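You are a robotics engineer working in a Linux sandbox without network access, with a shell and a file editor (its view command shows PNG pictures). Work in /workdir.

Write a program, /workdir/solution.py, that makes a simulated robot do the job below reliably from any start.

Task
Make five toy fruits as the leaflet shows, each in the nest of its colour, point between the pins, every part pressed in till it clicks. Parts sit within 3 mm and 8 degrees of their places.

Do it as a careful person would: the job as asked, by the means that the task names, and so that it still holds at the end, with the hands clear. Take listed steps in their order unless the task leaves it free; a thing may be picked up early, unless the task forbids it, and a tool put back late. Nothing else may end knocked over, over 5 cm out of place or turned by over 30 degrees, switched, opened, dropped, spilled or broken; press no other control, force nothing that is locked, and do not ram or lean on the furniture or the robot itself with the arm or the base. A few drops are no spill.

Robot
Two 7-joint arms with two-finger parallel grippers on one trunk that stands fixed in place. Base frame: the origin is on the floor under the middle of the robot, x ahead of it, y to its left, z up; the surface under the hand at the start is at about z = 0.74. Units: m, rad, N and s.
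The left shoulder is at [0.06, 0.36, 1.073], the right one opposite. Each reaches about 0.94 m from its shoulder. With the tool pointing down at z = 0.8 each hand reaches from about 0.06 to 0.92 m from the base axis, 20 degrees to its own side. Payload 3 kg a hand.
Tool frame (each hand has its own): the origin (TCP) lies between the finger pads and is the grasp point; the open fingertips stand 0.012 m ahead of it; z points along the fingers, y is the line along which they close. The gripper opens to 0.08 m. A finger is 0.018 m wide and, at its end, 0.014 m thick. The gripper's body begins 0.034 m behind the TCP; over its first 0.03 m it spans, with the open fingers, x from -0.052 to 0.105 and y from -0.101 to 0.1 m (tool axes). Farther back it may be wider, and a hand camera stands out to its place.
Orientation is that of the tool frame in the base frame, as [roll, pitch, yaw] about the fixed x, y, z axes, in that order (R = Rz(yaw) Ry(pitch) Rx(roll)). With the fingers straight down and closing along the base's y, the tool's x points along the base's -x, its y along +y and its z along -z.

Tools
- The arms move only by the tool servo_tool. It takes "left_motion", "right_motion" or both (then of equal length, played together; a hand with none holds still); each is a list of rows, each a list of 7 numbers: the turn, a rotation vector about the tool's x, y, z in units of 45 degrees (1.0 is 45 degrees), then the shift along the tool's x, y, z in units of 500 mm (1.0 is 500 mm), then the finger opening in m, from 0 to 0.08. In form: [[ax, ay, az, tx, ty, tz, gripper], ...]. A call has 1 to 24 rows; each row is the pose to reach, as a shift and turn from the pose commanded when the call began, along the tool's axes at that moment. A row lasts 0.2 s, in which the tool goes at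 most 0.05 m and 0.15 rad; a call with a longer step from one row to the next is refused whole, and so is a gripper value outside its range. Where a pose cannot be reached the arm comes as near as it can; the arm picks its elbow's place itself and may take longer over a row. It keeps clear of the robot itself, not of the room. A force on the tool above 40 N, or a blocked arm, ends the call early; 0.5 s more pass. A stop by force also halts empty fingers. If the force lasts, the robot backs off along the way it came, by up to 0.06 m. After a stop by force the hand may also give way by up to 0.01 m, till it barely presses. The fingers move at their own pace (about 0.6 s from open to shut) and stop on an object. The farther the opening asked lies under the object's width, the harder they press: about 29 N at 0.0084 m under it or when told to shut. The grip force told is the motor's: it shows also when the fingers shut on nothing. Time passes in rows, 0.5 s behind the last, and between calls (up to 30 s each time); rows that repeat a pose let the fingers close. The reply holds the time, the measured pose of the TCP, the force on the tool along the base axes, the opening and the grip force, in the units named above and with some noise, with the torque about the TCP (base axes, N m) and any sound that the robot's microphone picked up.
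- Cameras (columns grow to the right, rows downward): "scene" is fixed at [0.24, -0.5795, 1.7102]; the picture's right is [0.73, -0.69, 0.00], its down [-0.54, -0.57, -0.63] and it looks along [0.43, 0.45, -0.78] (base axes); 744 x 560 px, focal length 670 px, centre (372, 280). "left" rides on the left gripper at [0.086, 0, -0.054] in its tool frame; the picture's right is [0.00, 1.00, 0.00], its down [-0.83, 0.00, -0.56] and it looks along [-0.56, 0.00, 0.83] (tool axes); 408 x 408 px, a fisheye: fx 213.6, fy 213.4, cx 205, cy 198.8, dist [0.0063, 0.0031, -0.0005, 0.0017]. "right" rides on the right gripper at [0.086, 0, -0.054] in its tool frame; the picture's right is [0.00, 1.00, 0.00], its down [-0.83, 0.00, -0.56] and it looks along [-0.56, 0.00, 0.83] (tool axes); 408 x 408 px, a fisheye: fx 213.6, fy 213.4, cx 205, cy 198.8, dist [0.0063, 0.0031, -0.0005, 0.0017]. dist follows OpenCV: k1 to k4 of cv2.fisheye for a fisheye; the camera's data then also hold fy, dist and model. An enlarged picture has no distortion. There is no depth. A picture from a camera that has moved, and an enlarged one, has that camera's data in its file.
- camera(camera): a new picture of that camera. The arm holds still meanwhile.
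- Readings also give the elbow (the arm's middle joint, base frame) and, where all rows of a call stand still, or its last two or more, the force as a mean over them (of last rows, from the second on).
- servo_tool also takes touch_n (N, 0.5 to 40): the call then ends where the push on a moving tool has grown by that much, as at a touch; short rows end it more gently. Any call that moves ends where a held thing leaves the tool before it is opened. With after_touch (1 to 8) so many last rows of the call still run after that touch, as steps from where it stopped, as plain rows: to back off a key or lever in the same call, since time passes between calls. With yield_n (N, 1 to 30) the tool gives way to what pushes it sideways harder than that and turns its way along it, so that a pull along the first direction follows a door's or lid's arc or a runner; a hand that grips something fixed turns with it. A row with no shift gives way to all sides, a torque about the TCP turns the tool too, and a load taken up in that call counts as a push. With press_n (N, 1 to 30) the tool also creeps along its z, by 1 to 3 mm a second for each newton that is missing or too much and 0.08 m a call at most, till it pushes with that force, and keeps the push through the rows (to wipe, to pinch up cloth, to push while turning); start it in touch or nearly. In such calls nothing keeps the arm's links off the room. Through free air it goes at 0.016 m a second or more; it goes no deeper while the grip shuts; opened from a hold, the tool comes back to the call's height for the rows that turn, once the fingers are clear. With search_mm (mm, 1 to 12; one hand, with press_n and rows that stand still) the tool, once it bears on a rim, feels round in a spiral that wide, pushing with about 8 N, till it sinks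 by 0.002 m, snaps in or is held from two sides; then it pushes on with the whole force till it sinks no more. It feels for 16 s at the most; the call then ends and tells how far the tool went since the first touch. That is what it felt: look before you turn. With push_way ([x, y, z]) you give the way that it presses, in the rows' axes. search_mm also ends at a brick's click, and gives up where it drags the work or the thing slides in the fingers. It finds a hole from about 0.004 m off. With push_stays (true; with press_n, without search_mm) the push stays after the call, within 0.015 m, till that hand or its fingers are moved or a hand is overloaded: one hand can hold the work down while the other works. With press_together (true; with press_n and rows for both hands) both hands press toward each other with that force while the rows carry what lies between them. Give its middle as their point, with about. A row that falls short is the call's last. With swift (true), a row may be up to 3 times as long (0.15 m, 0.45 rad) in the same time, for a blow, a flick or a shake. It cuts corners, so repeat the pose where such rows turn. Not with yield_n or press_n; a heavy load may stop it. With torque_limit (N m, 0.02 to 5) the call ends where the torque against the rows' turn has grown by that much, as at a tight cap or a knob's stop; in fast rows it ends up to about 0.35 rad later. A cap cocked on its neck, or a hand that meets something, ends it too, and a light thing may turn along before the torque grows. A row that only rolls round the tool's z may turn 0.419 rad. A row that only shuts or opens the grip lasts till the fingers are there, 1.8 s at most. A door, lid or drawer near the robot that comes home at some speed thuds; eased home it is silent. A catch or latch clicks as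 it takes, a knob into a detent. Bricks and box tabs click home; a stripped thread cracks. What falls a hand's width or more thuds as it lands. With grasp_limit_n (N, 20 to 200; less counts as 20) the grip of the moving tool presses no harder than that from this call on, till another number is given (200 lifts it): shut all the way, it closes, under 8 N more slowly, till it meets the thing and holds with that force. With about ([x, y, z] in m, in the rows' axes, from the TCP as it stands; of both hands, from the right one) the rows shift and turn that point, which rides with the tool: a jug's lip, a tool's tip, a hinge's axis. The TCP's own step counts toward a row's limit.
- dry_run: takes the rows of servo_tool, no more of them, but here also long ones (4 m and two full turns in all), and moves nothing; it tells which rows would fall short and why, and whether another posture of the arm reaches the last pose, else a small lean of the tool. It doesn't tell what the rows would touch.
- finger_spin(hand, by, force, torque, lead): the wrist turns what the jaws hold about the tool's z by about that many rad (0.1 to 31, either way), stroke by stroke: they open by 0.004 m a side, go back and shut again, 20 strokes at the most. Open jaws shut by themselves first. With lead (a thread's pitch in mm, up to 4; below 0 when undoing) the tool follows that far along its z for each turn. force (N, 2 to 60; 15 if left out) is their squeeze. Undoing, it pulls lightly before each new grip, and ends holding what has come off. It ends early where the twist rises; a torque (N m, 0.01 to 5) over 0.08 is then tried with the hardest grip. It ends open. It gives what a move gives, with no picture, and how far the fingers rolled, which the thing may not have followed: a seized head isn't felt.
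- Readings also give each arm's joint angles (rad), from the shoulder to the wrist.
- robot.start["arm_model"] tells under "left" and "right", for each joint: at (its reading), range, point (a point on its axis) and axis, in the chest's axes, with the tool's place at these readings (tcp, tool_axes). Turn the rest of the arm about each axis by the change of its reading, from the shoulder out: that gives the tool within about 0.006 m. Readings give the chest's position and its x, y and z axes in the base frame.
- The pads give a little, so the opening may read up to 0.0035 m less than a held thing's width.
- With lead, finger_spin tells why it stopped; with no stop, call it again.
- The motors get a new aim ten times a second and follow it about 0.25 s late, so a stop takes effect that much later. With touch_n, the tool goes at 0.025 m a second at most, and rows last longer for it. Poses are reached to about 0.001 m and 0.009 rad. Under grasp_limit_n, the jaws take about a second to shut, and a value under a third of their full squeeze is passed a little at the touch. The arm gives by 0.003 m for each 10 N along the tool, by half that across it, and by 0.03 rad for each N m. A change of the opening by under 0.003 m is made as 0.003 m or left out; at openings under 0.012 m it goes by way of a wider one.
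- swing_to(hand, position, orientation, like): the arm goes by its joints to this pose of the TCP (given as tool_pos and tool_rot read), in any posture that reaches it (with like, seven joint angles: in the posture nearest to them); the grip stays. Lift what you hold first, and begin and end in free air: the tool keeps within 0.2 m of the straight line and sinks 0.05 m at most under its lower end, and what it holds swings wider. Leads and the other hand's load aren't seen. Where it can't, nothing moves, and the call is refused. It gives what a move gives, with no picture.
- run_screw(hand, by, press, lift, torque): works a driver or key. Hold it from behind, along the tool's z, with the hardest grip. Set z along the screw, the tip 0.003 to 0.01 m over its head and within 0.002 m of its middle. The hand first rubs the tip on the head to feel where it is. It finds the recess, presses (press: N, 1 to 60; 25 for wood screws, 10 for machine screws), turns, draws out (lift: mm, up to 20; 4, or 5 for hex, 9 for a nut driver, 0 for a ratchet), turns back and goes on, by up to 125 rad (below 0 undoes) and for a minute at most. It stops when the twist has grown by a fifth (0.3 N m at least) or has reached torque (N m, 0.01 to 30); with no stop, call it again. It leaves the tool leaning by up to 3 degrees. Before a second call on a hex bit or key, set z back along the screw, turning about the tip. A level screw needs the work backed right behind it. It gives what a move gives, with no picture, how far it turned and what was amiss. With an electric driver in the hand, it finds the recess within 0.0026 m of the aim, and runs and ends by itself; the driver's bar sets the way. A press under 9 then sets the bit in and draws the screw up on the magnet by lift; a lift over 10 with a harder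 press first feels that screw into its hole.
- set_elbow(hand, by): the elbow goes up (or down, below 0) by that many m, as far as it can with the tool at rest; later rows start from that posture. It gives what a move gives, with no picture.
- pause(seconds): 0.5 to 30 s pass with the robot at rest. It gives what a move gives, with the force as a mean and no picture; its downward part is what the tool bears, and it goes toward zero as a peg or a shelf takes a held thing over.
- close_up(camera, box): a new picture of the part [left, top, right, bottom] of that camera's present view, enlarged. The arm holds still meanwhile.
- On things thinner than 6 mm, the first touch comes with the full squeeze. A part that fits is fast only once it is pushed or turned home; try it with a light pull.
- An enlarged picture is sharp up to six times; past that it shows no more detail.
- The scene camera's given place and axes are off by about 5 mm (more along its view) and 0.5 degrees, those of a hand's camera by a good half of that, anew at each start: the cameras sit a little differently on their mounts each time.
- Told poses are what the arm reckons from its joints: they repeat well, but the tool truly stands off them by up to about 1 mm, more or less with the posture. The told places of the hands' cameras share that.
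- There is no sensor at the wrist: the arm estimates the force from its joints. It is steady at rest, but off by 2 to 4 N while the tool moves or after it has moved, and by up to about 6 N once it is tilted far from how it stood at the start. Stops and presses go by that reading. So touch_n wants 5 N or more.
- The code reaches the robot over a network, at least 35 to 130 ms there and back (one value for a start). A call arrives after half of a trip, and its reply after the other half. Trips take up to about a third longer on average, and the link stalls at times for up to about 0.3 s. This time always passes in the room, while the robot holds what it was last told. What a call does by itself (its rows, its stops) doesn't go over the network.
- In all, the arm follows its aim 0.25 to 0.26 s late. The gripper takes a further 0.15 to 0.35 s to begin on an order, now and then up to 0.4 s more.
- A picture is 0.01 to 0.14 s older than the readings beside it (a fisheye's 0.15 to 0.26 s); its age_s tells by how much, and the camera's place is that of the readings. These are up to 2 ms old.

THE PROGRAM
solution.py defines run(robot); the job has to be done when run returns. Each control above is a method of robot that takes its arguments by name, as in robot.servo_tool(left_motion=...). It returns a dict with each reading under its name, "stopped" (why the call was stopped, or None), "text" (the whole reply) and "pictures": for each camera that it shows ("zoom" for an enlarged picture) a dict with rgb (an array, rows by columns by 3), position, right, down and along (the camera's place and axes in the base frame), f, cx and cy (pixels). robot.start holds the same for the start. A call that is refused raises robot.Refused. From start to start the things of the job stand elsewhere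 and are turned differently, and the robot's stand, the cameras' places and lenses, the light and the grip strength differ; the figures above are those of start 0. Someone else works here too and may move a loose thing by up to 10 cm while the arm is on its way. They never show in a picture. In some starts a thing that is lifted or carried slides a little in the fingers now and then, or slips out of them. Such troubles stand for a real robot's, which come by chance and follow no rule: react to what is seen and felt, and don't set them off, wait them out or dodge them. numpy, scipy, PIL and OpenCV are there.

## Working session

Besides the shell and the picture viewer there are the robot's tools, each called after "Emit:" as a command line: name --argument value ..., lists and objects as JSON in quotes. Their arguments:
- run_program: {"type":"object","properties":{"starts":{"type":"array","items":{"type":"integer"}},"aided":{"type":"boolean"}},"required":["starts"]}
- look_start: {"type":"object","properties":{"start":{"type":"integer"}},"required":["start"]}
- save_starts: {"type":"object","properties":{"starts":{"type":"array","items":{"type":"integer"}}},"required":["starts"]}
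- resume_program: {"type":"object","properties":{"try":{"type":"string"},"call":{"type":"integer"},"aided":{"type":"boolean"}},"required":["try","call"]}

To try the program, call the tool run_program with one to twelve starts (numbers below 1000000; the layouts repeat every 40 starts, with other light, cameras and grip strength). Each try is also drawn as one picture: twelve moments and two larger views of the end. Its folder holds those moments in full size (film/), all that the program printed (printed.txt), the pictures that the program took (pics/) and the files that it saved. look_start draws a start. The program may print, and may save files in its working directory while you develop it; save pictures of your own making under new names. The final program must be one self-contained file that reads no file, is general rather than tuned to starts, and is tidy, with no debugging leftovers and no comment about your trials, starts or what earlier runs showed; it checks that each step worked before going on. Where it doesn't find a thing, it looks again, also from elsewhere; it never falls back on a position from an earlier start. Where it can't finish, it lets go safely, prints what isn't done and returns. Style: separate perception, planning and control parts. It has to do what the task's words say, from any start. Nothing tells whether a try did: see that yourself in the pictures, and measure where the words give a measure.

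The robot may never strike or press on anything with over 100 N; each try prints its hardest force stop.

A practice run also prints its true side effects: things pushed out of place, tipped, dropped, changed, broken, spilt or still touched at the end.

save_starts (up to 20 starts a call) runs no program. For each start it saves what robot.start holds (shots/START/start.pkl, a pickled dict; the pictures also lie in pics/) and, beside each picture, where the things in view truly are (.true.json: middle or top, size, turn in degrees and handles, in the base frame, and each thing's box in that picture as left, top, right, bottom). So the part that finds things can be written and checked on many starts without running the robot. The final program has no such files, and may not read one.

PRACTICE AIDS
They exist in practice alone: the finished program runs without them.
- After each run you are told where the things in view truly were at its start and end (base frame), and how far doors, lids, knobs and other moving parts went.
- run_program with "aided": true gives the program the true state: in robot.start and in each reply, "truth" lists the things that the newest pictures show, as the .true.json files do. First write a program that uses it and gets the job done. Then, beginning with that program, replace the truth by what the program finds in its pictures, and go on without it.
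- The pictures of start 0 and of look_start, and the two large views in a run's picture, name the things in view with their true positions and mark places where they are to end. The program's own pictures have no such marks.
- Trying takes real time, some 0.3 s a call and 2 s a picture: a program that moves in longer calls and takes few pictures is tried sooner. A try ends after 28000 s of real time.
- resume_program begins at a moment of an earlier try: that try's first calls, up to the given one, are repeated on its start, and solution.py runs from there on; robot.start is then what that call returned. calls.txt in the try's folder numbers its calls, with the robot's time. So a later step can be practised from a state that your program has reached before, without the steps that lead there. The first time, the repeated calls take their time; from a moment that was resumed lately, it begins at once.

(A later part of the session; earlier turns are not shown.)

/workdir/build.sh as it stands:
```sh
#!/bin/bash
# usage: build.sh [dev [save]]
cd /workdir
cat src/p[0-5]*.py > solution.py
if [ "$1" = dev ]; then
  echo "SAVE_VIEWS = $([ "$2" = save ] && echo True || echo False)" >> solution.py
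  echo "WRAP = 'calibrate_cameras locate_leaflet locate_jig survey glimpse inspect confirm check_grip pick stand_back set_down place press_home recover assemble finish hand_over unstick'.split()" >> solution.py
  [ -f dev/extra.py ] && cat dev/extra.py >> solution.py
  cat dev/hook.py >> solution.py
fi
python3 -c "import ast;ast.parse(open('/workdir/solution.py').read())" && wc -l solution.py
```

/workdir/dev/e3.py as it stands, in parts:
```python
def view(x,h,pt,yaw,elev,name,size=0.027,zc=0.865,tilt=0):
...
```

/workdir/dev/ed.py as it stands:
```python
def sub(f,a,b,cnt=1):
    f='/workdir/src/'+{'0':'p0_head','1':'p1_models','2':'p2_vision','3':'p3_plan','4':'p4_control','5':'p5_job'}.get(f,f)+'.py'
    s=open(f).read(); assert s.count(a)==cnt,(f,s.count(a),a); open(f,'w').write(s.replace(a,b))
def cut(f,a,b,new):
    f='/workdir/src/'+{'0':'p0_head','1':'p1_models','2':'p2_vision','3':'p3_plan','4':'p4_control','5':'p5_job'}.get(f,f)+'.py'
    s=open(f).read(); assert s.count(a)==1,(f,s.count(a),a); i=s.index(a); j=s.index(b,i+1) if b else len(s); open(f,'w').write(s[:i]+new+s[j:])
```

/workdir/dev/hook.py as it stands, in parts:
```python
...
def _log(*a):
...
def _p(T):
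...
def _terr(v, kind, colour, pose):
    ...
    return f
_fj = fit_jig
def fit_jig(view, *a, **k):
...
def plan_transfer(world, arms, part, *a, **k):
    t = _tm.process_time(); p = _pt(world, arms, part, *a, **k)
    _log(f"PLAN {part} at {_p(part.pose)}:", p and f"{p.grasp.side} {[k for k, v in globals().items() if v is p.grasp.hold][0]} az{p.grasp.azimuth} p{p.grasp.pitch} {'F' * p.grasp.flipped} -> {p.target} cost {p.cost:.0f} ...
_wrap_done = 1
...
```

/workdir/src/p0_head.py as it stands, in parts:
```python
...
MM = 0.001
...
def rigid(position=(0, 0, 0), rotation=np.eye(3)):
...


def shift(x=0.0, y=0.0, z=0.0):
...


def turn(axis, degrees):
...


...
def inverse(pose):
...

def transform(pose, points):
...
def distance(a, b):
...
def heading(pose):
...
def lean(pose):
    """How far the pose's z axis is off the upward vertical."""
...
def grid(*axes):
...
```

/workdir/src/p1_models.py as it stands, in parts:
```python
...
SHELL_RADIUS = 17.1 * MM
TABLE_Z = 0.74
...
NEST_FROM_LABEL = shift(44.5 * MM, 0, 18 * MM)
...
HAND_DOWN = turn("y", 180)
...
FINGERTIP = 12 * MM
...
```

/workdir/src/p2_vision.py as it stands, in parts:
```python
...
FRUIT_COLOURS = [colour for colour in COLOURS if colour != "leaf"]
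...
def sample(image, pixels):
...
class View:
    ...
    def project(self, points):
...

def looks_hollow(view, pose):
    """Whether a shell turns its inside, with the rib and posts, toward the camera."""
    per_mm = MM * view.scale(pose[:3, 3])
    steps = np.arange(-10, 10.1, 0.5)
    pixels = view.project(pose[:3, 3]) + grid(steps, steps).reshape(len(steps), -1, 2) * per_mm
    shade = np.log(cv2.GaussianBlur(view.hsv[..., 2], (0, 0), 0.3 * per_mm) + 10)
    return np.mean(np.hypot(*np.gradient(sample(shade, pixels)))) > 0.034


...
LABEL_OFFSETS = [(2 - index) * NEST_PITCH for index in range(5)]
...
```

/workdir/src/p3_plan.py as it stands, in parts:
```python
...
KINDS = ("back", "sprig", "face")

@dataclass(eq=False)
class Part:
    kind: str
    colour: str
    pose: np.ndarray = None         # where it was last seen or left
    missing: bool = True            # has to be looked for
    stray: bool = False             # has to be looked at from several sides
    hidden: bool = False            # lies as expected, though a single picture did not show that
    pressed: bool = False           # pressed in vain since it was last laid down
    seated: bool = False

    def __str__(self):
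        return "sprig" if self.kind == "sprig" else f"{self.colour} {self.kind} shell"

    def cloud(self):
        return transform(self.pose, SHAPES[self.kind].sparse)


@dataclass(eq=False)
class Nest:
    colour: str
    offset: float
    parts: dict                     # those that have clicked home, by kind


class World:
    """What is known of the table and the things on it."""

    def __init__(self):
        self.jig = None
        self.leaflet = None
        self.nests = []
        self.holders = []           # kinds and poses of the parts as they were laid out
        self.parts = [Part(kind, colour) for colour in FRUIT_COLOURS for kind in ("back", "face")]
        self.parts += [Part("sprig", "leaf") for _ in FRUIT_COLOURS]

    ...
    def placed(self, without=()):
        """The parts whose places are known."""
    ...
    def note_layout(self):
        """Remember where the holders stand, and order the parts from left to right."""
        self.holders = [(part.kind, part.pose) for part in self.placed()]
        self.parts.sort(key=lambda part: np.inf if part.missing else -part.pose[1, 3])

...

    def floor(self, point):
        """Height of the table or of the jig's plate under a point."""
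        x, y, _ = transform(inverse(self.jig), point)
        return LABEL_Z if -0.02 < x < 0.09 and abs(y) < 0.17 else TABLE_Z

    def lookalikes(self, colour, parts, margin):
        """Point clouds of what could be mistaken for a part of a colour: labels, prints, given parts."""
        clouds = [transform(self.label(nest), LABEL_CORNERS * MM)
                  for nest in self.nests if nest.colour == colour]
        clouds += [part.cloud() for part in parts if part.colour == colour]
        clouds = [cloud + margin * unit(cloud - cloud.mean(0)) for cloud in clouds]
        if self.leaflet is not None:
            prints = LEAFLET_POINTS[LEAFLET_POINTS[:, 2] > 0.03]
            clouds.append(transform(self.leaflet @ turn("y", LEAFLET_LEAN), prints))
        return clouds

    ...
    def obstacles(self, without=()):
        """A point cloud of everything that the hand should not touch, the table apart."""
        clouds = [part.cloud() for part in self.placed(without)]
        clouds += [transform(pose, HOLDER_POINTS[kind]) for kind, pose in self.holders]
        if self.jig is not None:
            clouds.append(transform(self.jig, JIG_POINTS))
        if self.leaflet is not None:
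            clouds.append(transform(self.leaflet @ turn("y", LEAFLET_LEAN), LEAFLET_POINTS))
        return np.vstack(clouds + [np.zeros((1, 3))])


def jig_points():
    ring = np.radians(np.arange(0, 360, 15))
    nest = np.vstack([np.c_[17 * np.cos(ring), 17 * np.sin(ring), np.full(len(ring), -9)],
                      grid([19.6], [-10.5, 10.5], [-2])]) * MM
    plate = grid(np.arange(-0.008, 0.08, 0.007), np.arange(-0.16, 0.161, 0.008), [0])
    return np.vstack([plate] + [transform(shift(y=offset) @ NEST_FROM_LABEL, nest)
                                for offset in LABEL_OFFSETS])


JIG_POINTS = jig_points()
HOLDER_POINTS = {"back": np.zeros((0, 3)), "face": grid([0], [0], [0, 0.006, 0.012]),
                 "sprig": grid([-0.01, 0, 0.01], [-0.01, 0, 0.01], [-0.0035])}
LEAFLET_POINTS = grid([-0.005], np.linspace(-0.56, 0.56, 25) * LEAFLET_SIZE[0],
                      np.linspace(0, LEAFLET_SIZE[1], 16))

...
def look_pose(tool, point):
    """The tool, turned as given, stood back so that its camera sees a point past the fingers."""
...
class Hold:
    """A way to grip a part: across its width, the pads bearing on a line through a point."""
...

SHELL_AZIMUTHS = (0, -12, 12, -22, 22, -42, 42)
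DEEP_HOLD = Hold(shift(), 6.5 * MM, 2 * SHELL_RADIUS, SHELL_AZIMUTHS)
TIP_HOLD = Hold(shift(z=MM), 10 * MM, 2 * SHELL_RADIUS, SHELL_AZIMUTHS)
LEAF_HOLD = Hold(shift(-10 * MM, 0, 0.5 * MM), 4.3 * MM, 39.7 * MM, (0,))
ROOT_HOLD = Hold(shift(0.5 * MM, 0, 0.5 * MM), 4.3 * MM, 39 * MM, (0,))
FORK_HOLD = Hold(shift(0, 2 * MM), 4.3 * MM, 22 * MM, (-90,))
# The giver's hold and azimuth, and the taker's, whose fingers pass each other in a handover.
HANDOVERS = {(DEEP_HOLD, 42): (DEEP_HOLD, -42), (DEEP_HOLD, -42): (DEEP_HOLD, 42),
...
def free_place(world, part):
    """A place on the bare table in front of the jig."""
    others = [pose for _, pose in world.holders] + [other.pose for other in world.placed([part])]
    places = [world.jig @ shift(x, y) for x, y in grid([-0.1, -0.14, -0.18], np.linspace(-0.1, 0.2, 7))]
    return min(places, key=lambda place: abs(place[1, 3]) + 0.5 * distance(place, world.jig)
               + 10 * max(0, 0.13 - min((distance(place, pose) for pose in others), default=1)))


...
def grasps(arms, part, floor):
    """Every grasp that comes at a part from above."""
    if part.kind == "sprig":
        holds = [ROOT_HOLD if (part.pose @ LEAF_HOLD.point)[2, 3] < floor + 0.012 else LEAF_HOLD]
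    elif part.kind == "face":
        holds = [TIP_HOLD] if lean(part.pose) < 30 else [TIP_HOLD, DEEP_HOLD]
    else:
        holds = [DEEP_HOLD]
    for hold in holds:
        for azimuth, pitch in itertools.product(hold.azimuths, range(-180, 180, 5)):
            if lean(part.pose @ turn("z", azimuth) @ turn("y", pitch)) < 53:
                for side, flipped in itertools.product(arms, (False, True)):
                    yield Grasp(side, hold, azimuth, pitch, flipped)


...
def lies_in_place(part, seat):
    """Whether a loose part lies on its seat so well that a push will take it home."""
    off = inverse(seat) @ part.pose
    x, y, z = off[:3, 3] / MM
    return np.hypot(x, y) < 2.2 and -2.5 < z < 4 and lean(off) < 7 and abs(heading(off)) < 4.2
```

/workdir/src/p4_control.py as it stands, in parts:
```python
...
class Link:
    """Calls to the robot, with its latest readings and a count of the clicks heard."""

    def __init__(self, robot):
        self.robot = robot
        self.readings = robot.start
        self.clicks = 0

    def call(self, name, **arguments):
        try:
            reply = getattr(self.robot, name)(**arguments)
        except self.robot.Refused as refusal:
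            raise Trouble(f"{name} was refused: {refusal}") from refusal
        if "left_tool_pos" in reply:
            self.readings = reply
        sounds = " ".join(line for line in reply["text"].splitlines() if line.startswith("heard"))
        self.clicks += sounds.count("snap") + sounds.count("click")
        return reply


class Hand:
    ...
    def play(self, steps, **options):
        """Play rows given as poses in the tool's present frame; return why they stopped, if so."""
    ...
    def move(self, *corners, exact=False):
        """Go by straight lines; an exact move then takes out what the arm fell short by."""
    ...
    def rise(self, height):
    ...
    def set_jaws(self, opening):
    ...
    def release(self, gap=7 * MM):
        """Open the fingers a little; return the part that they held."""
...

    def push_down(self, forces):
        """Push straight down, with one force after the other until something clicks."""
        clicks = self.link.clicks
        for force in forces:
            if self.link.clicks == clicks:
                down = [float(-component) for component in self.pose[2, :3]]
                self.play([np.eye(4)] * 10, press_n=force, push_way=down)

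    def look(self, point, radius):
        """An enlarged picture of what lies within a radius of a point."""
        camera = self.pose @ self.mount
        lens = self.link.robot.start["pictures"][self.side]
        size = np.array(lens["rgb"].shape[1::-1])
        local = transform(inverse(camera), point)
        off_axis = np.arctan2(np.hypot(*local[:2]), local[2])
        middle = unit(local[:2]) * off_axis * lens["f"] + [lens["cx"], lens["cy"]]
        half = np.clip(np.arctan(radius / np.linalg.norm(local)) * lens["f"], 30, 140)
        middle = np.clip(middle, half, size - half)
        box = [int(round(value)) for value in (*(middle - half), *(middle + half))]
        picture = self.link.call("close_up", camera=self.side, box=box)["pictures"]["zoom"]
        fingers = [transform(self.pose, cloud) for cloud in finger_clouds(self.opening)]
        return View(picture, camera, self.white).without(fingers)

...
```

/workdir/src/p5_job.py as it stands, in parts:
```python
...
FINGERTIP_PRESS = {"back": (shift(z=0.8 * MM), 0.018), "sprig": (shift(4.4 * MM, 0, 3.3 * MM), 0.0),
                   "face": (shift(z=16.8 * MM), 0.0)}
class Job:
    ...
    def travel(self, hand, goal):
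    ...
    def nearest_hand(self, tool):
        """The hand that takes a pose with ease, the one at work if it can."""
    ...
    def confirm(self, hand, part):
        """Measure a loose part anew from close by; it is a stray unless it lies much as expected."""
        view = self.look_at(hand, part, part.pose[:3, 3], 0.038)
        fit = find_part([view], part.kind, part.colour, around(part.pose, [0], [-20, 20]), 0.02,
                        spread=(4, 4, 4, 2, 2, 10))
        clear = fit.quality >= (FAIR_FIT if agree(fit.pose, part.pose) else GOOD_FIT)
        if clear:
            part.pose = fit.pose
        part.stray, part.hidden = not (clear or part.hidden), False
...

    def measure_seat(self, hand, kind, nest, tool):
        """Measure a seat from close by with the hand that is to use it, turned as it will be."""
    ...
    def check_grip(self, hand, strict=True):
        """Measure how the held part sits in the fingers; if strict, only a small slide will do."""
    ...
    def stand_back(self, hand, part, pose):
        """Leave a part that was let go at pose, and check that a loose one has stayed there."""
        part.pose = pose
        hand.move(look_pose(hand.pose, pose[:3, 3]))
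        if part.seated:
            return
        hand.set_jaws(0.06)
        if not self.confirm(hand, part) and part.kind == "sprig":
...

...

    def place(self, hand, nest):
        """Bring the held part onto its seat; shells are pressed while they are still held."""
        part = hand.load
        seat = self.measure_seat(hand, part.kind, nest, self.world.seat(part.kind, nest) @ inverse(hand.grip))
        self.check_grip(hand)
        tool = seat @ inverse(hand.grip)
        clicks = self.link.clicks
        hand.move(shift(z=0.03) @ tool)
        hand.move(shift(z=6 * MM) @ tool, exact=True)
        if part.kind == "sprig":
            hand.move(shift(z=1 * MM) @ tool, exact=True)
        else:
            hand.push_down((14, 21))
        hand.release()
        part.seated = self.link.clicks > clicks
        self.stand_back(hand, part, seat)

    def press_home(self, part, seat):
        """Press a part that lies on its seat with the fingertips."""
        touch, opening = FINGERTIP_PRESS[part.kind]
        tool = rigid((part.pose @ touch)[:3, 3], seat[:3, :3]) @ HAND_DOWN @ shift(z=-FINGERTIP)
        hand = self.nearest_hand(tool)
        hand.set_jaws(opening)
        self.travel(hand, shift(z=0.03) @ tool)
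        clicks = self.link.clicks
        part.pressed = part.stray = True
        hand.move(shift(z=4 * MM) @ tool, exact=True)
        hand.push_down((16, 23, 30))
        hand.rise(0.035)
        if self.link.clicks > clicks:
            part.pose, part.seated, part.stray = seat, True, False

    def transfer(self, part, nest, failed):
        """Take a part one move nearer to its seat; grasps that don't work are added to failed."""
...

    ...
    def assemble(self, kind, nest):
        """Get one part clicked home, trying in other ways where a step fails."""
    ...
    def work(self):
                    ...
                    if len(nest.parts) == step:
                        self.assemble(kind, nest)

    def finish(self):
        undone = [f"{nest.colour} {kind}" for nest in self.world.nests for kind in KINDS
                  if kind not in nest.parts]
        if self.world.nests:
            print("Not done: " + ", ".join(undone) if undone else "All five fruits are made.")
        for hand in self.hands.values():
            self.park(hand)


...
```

View /tmp/m.png

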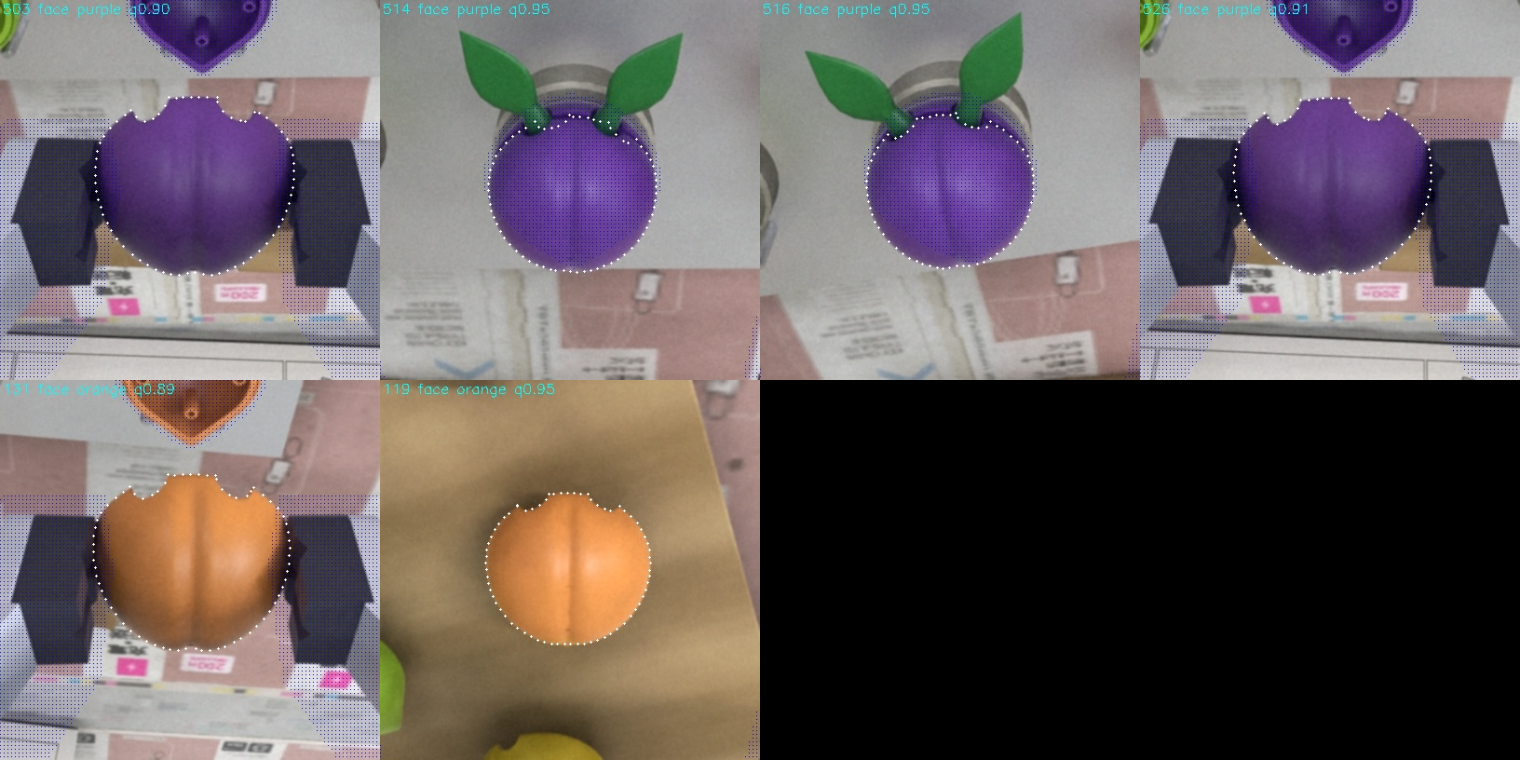

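```bash
cd /workdir && rm -rf src_v1 && cp -r src src_v2 && cd dev && python3 - <<'E'
from ed import *
# ---- vision: groove
sub('2','''def looks_hollow(view, pose):''','''def align_groove(view, pose):
    """A face shell's pose, turned about its z axis until its groove lies on the one in the picture."""
    along, across = np.radians(np.arange(-62, 30, 2.0)), np.radians(np.arange(-13, 13.1, 0.5))
    tilt, side = np.meshgrid(along, across, indexing="ij")
    band = SHELL_RADIUS * np.stack([np.sin(tilt) * np.cos(side), np.sin(side), np.cos(tilt) * np.cos(side)], -1)
    shade = np.log(view.hsv[..., 2] + 10)

    def sharpness(turned):
        profiles = sample(shade, view.project(transform(turned, band)))
        return np.sum(np.mean(gaussian_filter1d(profiles, 3, axis=1, order=2), axis=0)[6:-6] ** 2)

    return max((pose @ turn("z", yaw) for yaw in np.arange(-30, 30.1, 0.5)), key=sharpness)


def looks_hollow(view, pose):''')

# ---- plan: slabs
sub('3','''class World:
    """What is known''','''@dataclass
class Slab:
    """A flat, rectangular thing on the table; a tray's rim stands higher than its floor."""
    pose: np.ndarray
    size: tuple
    floor: float
    rim: float

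    def covers(self, point):
        return np.all(np.abs(transform(inverse(self.pose), point)[:2]) < np.array(self.size) / 2)

    def cloud(self):
        xs, ys = (np.linspace(-0.5, 0.5, int(length / 0.006)) * length for length in self.size)
        return transform(self.pose, np.vstack([grid(xs, ys[[0, -1]], [self.rim]), grid(xs[[0, -1]], ys, [self.rim]),
                                               grid(xs[::2], ys[::2], [self.floor - 3 * MM])]))


def slab_under(kind, poses):
    """The tray, rest or board on which the five parts of a kind are laid out."""
    middle, sides, yaw = cv2.minAreaRect(np.float32([pose[:2, 3] / MM for pose in poses]))
    pose = shift(middle[0] * MM, middle[1] * MM, TABLE_Z) @ turn("z", yaw + 90 * (sides[0] < sides[1]))
    return Slab(pose, *HOLDER_SLABS[kind])


class World:
    """What is known''')
sub('3','''        self.holders = []           # kinds and poses of the parts as they were laid out
''','''        self.layout = []            # kinds and poses of the parts as they were laid out
        self.holders = []           # the slabs on which they lay
''')
sub('3','''        self.holders = [(part.kind, part.pose) for part in self.placed()]
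''','''        self.layout = [(part.kind, part.pose) for part in self.placed()]
        for kind in KINDS:
            poses = [part.pose for part in self.placed() if part.kind == kind]
            if len(poses) == len(FRUIT_COLOURS):
                self.holders.append(slab_under(kind, poses))
''')
cut('3','''    def floor(self, point):''','''    def lookalikes''','''    def slabs(self):
        plate = [] if self.jig is None else [Slab(self.jig @ shift(0.036, 0, -0.012), *JIG_SLAB)]
        return self.holders + plate

    def floor(self, point):
        """Height of the table or of the slab under a point."""
        return TABLE_Z + max((slab.floor for slab in self.slabs() if slab.covers(point)), default=0)

''')
sub('3','''        clouds = [part.cloud() for part in self.placed(without)]
        clouds += [transform(pose, HOLDER_POINTS[kind]) for kind, pose in self.holders]
''','''        clouds = [thing.cloud() for thing in self.placed(without) + self.slabs()]
        clouds += [transform(pose, HOLDER_POINTS[kind]) for kind, pose in self.layout]
''')
sub('3','''    plate = grid(np.arange(-0.008, 0.08, 0.007), np.arange(-0.16, 0.161, 0.008), [0])
    return np.vstack([plate] + [transform(shift(y=offset) @ NEST_FROM_LABEL, nest)
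                                for offset in LABEL_OFFSETS])
''','''    return np.vstack([transform(shift(y=offset) @ NEST_FROM_LABEL, nest) for offset in LABEL_OFFSETS])
''')
sub('3','''JIG_POINTS = jig_points()
''','''JIG_POINTS = jig_points()
JIG_SLAB = (0.09, 0.32), 0.012, 0.012
HOLDER_SLABS = {"back": ((0.21, 0.15), 0.004, 0.014), "sprig": ((0.3, 0.044), 0.008, 0.008),
                "face": ((0.2, 0.13), 0.009, 0.009)}
''')
sub('3','''for _, pose in world.holders]''','''for _, pose in world.layout]''')
# ---- holds
sub('3','''SHELL_AZIMUTHS = ''','''def point_hold(azimuth):
    """A hold between the point of a shell and its round side."""
    x, y, _ = transform(turn("z", -azimuth), np.array([23.2 * MM, 0, 0]))
    width = SHELL_RADIUS + abs(y)
    return Hold(shift(x / 2, y - np.sign(y) * width / 2), 6.5 * MM, width, (azimuth,))


SHELL_AZIMUTHS = ''')
sub('3','''# The giver's hold''','''# Holds that only serve to fetch a part out of a tight spot.
POINT_HOLDS = [point_hold(azimuth) for azimuth in (-66, 66, 90)]
SINGLE_LEAF_HOLDS = [Hold(shift(-15.8 * MM, side * 7.4 * MM, 0.5 * MM), 4.3 * MM, 11 * MM, (-36.5 * side,))
                     for side in (-1, 1)]
# The giver's hold''')
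sub('3','''        holds = [ROOT_HOLD if (part.pose @ LEAF_HOLD.point)[2, 3] < floor + 0.012 else LEAF_HOLD]
    elif part.kind == "face":
        holds = [TIP_HOLD] if lean(part.pose) < 30 else [TIP_HOLD, DEEP_HOLD]
    else:
        holds = [DEEP_HOLD]
''','''        lies_flat = (part.pose @ LEAF_HOLD.point)[2, 3] < floor + 7 * MM
        holds = [ROOT_HOLD if lies_flat else LEAF_HOLD] + SINGLE_LEAF_HOLDS
    else:
        holds = [DEEP_HOLD] + POINT_HOLDS + [TIP_HOLD] * (part.kind == "face")
''')
sub('3','''abs(heading(off)) < 4.2''','''abs(heading(off)) < 3.5''')

# ---- control
sub('4','''with its latest readings and a count of the clicks heard."""''','''with its latest readings and a count of the joints that were heard to close."""''')
sub('4','''sounds.count("snap") + sounds.count("click")''','''sounds.count("snap") + sounds.count("click") - sounds.count("pop")''')
cut('4','''    def push_down(self, forces):''','''    def look(self''','''    def push_down(self):
        """Push straight down, harder and harder until something clicks; return whether it did."""
        clicks = self.link.clicks
        for force in (16, 23, 30):
            if self.link.clicks <= clicks:
                down = [float(-component) for component in self.pose[2, :3]]
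                self.play([np.eye(4)] * 10, press_n=force, push_way=down)
        self.rise(0.035)
        return self.link.clicks > clicks

''')

# ---- job
sub('5','''        clear = fit.quality >=''','''        if part.kind == "face" and lean(fit.pose) < 20 and self.world.on_its_back(part):
            fit.pose = align_groove(view, fit.pose)
        clear = fit.quality >=''')
sub('3','''    def slabs(self):''','''    def on_its_back(self, part):
        """Whether a face shell lies on its back shell, against which its notches don't show."""
        return any(other.colour == part.colour and distance(other.pose, part.pose) < 0.01
                   for other in self.placed([part]))

    def slabs(self):''')
sub('5','''        """Leave a part that was let go at pose, and check that a loose one has stayed there."""
        part.pose = pose
        hand.move(look_pose(hand.pose, pose[:3, 3]))
        if part.seated:
            return
''','''        """Leave a part that was let go at pose, and measure how it has come to lie."""
        part.pose = pose
        hand.move(look_pose(hand.pose, pose[:3, 3]))
''')
cut('5','''    def place(self, hand, nest):''','''    def transfer(self''','''    def place(self, hand, nest):
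        """Lay the held part on its seat, without pressing it."""
        part = hand.load
        seat = self.measure_seat(hand, part.kind, nest, self.world.seat(part.kind, nest) @ inverse(hand.grip))
        self.check_grip(hand)
        tool = seat @ inverse(hand.grip)
        clicks = self.link.clicks
        hand.move(shift(z=0.03) @ tool)
        for height in (6 * MM, 1 * MM):
            hand.move(shift(z=height) @ tool, exact=True)
        self.stand_back(hand, hand.release(), seat)
        part.seated = self.link.clicks > clicks and not part.stray and lies_in_place(part, seat)

    def press_home(self, part, seat):
        """Press a part that lies on its seat with the fingertips, if a last look finds it in place."""
        hand = self.nearest_hand(seat @ HAND_DOWN)
        hand.set_jaws(0.06)
        self.travel(hand, look_pose(seat @ HAND_DOWN, seat[:3, 3]))
        if self.confirm(hand, part) and lies_in_place(part, seat):
            part.pressed = part.stray = True
            if self.press(hand, part, seat):
                part.pose, part.seated, part.stray = seat, True, False

    def press(self, hand, part, seat):
        touch, opening = FINGERTIP_PRESS[part.kind]
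        tool = rigid((part.pose @ touch)[:3, 3], seat[:3, :3]) @ HAND_DOWN @ shift(z=-FINGERTIP)
        hand.set_jaws(opening)
        self.travel(hand, shift(z=0.03) @ tool)
        hand.move(shift(z=4 * MM) @ tool, exact=True)
        return hand.push_down()

''')
sub('5','''                        self.assemble(kind, nest)
''','''                        self.assemble(kind, nest)
        self.secure()

    def secure(self):
        """Press the finished fruits again for as long as a part that popped loose has not clicked back."""
        for nest in self.world.nests:
            if self.link.clicks < sum(part.seated for part in self.world.parts) and "face" in nest.parts:
                face = nest.parts["face"]
                self.press(self.nearest_hand(face.pose @ HAND_DOWN), face, face.pose)
''')
E
cd .. && grep -n "LABEL_Z" src/*.py; python3 - <<'E'
s=open('/workdir/dev/hook.py').read()
s=s.replace("""_fj = fit_jig""","""_ag = align_groove
def align_groove(view, pose):
    p = _ag(view, pose); _log(f"  groove {_p(pose)} -> {_p(p)} {_terr(view, 'face', '', p)}")
    _pk.dump(dict(picture=view.picture, white=view.white, pose=view.pose, truth=view.truth, guess=pose), open(f"groove{view.n:04d}.pkl", "wb"))
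    return p
_fj = fit_jig""")
s=s.replace("""{[k for k, v in globals().items() if v is p.grasp.hold][0]}""","""{([k for k, v in globals().items() if v is p.grasp.hold] + ['EXTRA'])[0]}""")
open('/workdir/dev/hook.py','w').write(s)
E
cat > dev/extra.py <<'E'

# ---- experiment: deliberate yaw offsets on the first placing ----
OFFS = {'back': [0, 0, 0, 6, 0], 'sprig': [0, 0, 0, 0, 0], 'face': [8, -12, -5, 3, 0]}
_done = set()
_ms = Job.measure_seat
def _ms2(self, hand, kind, nest, tool):
    s = _ms(self, hand, kind, nest, tool); i = self.world.nests.index(nest)
    if (kind, i) in _done: return s
    _done.add((kind, i))
    return s @ turn('z', OFFS[kind][i])
Job.measure_seat = _ms2
E
./build.sh dev
```

```text
src/p1_models.py:12:LABEL_Z = TABLE_Z + 12 * MM
src/p2_vision.py:358:    plane = grid(xs, ys, [LABEL_Z]).reshape(len(xs), len(ys), 3)
1785 solution.py
```

Emit:
run_program --starts '[16,17]' --aided true

```text
start 16: the program ran to its end; ended at 1094 s after 775 calls; force stops 0; side effects: none; picture: runs/043_start16/film.png
truly, at the start (base frame, m): orange back shell middle [0.656, 0.139, 0.752], turned -83.0 degrees; dark leaf sprig middle [0.728, -0.068, 0.758], turned -84.0 degrees; orange face shell middle [0.554, -0.456, 0.768], turned -108.0 degrees; yellow back shell middle [0.75, 0.038, 0.752], turned -123.0 degrees; dark leaf sprig middle [0.73, -0.128, 0.758], turned -95.0 degrees; yellow face shell middle [0.619, -0.481, 0.768], turned -53.0 degrees; red back shell middle [0.641, 0.08, 0.752], turned -38.0 degrees; dark leaf sprig middle [0.733, -0.192, 0.758], turned -86.0 degrees; red face shell middle [0.49, -0.455, 0.768], turned -78.0 degrees; purple back shell middle [0.758, 0.103, 0.752], turned 52.0 degrees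; dark leaf sprig middle [0.735, -0.254, 0.758], turned -80.0 degrees; purple face shell middle [0.503, -0.521, 0.768], turned -138.0 degrees; green back shell middle [0.701, 0.086, 0.752], turned -168.0 degrees; dark leaf sprig middle [0.738, -0.315, 0.758], turned -91.0 degrees; green face shell middle [0.568, -0.518, 0.768], turned -73.0 degrees; sprig rest middle [0.733, -0.191, 0.748], turned -88.0 degrees
truly, at the end (base frame, m): orange back shell middle [0.628, -0.06, 0.762], turned -93.0 degrees; dark leaf sprig middle [0.605, -0.059, 0.771], turned -92.0 degrees; orange face shell middle [0.628, -0.06, 0.78], turned -93.0 degrees; yellow back shell middle [0.628, -0.122, 0.762], turned -90.0 degrees; dark leaf sprig middle [0.605, -0.122, 0.771], turned -89.0 degrees; yellow face shell middle [0.628, -0.122, 0.78], turned -88.0 degrees; red back shell middle [0.628, -0.184, 0.762], turned -89.0 degrees; dark leaf sprig middle [0.605, -0.185, 0.771], turned -88.0 degrees; red face shell middle [0.628, -0.184, 0.78], turned -90.0 degrees; purple back shell middle [0.628, -0.246, 0.762], turned -87.0 degrees; dark leaf sprig middle [0.605, -0.247, 0.771], turned -86.0 degrees; purple face shell middle [0.628, -0.246, 0.78], turned -86.0 degrees; green back shell middle [0.628, -0.308, 0.762], turned -90.0 degrees; dark leaf sprig middle [0.605, -0.308, 0.771], turned -90.0 degrees; green face shell middle [0.628, -0.308, 0.78], turned -90.0 degrees; peg board middle [0.55, -0.485, 0.756], turned -88.0 degrees
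All five fruits are made.
calls 775 time 1093.5

start 17: the program ran to its end; ended at 983 s after 686 calls; force stops 0; side effects: none; picture: runs/043_start17/film.png
truly, at the start (base frame, m): orange back shell middle [0.682, 0.073, 0.752], turned -62.0 degrees; dark leaf sprig middle [0.78, -0.108, 0.758], turned -86.0 degrees; orange face shell middle [0.555, -0.454, 0.768], turned -131.0 degrees; yellow back shell middle [0.805, 0.013, 0.752], turned -102.0 degrees; dark leaf sprig middle [0.781, -0.169, 0.758], turned -97.0 degrees; yellow face shell middle [0.605, -0.502, 0.768], turned -76.0 degrees; red back shell middle [0.689, 0.013, 0.752], turned -17.0 degrees; dark leaf sprig middle [0.781, -0.232, 0.758], turned -88.0 degrees; red face shell middle [0.497, -0.427, 0.768], turned -101.0 degrees; purple back shell middle [0.79, 0.076, 0.752], turned 73.0 degrees; dark leaf sprig middle [0.782, -0.295, 0.758], turned -82.0 degrees; purple face shell middle [0.483, -0.494, 0.768], turned -161.0 degrees; green back shell middle [0.742, 0.04, 0.752], turned -147.0 degrees; dark leaf sprig middle [0.782, -0.355, 0.758], turned -93.0 degrees; green face shell middle [0.544, -0.516, 0.768], turned -96.0 degrees; sprig rest middle [0.781, -0.232, 0.748], turned -90.0 degrees
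truly, at the end (base frame, m): orange back shell middle [0.628, -0.11, 0.762], turned -88.0 degrees; dark leaf sprig middle [0.605, -0.111, 0.771], turned -88.0 degrees; orange face shell middle [0.628, -0.11, 0.78], turned -86.0 degrees; yellow back shell middle [0.628, -0.172, 0.762], turned -91.0 degrees; dark leaf sprig middle [0.605, -0.172, 0.771], turned -92.0 degrees; yellow face shell middle [0.628, -0.172, 0.78], turned -91.0 degrees; red back shell middle [0.628, -0.234, 0.762], turned -93.0 degrees; dark leaf sprig middle [0.605, -0.233, 0.771], turned -92.0 degrees; red face shell middle [0.628, -0.234, 0.78], turned -92.0 degrees; purple back shell middle [0.628, -0.296, 0.762], turned -92.0 degrees; dark leaf sprig middle [0.605, -0.295, 0.771], turned -92.0 degrees; purple face shell middle [0.628, -0.296, 0.78], turned -89.0 degrees; green back shell middle [0.628, -0.358, 0.762], turned -90.0 degrees; dark leaf sprig middle [0.605, -0.358, 0.771], turned -91.0 degrees; green face shell middle [0.628, -0.358, 0.78], turned -90.0 degrees; peg board middle [0.54, -0.479, 0.756], turned -111.0 degrees
All five fruits are made.
calls 686 time 982.5
```

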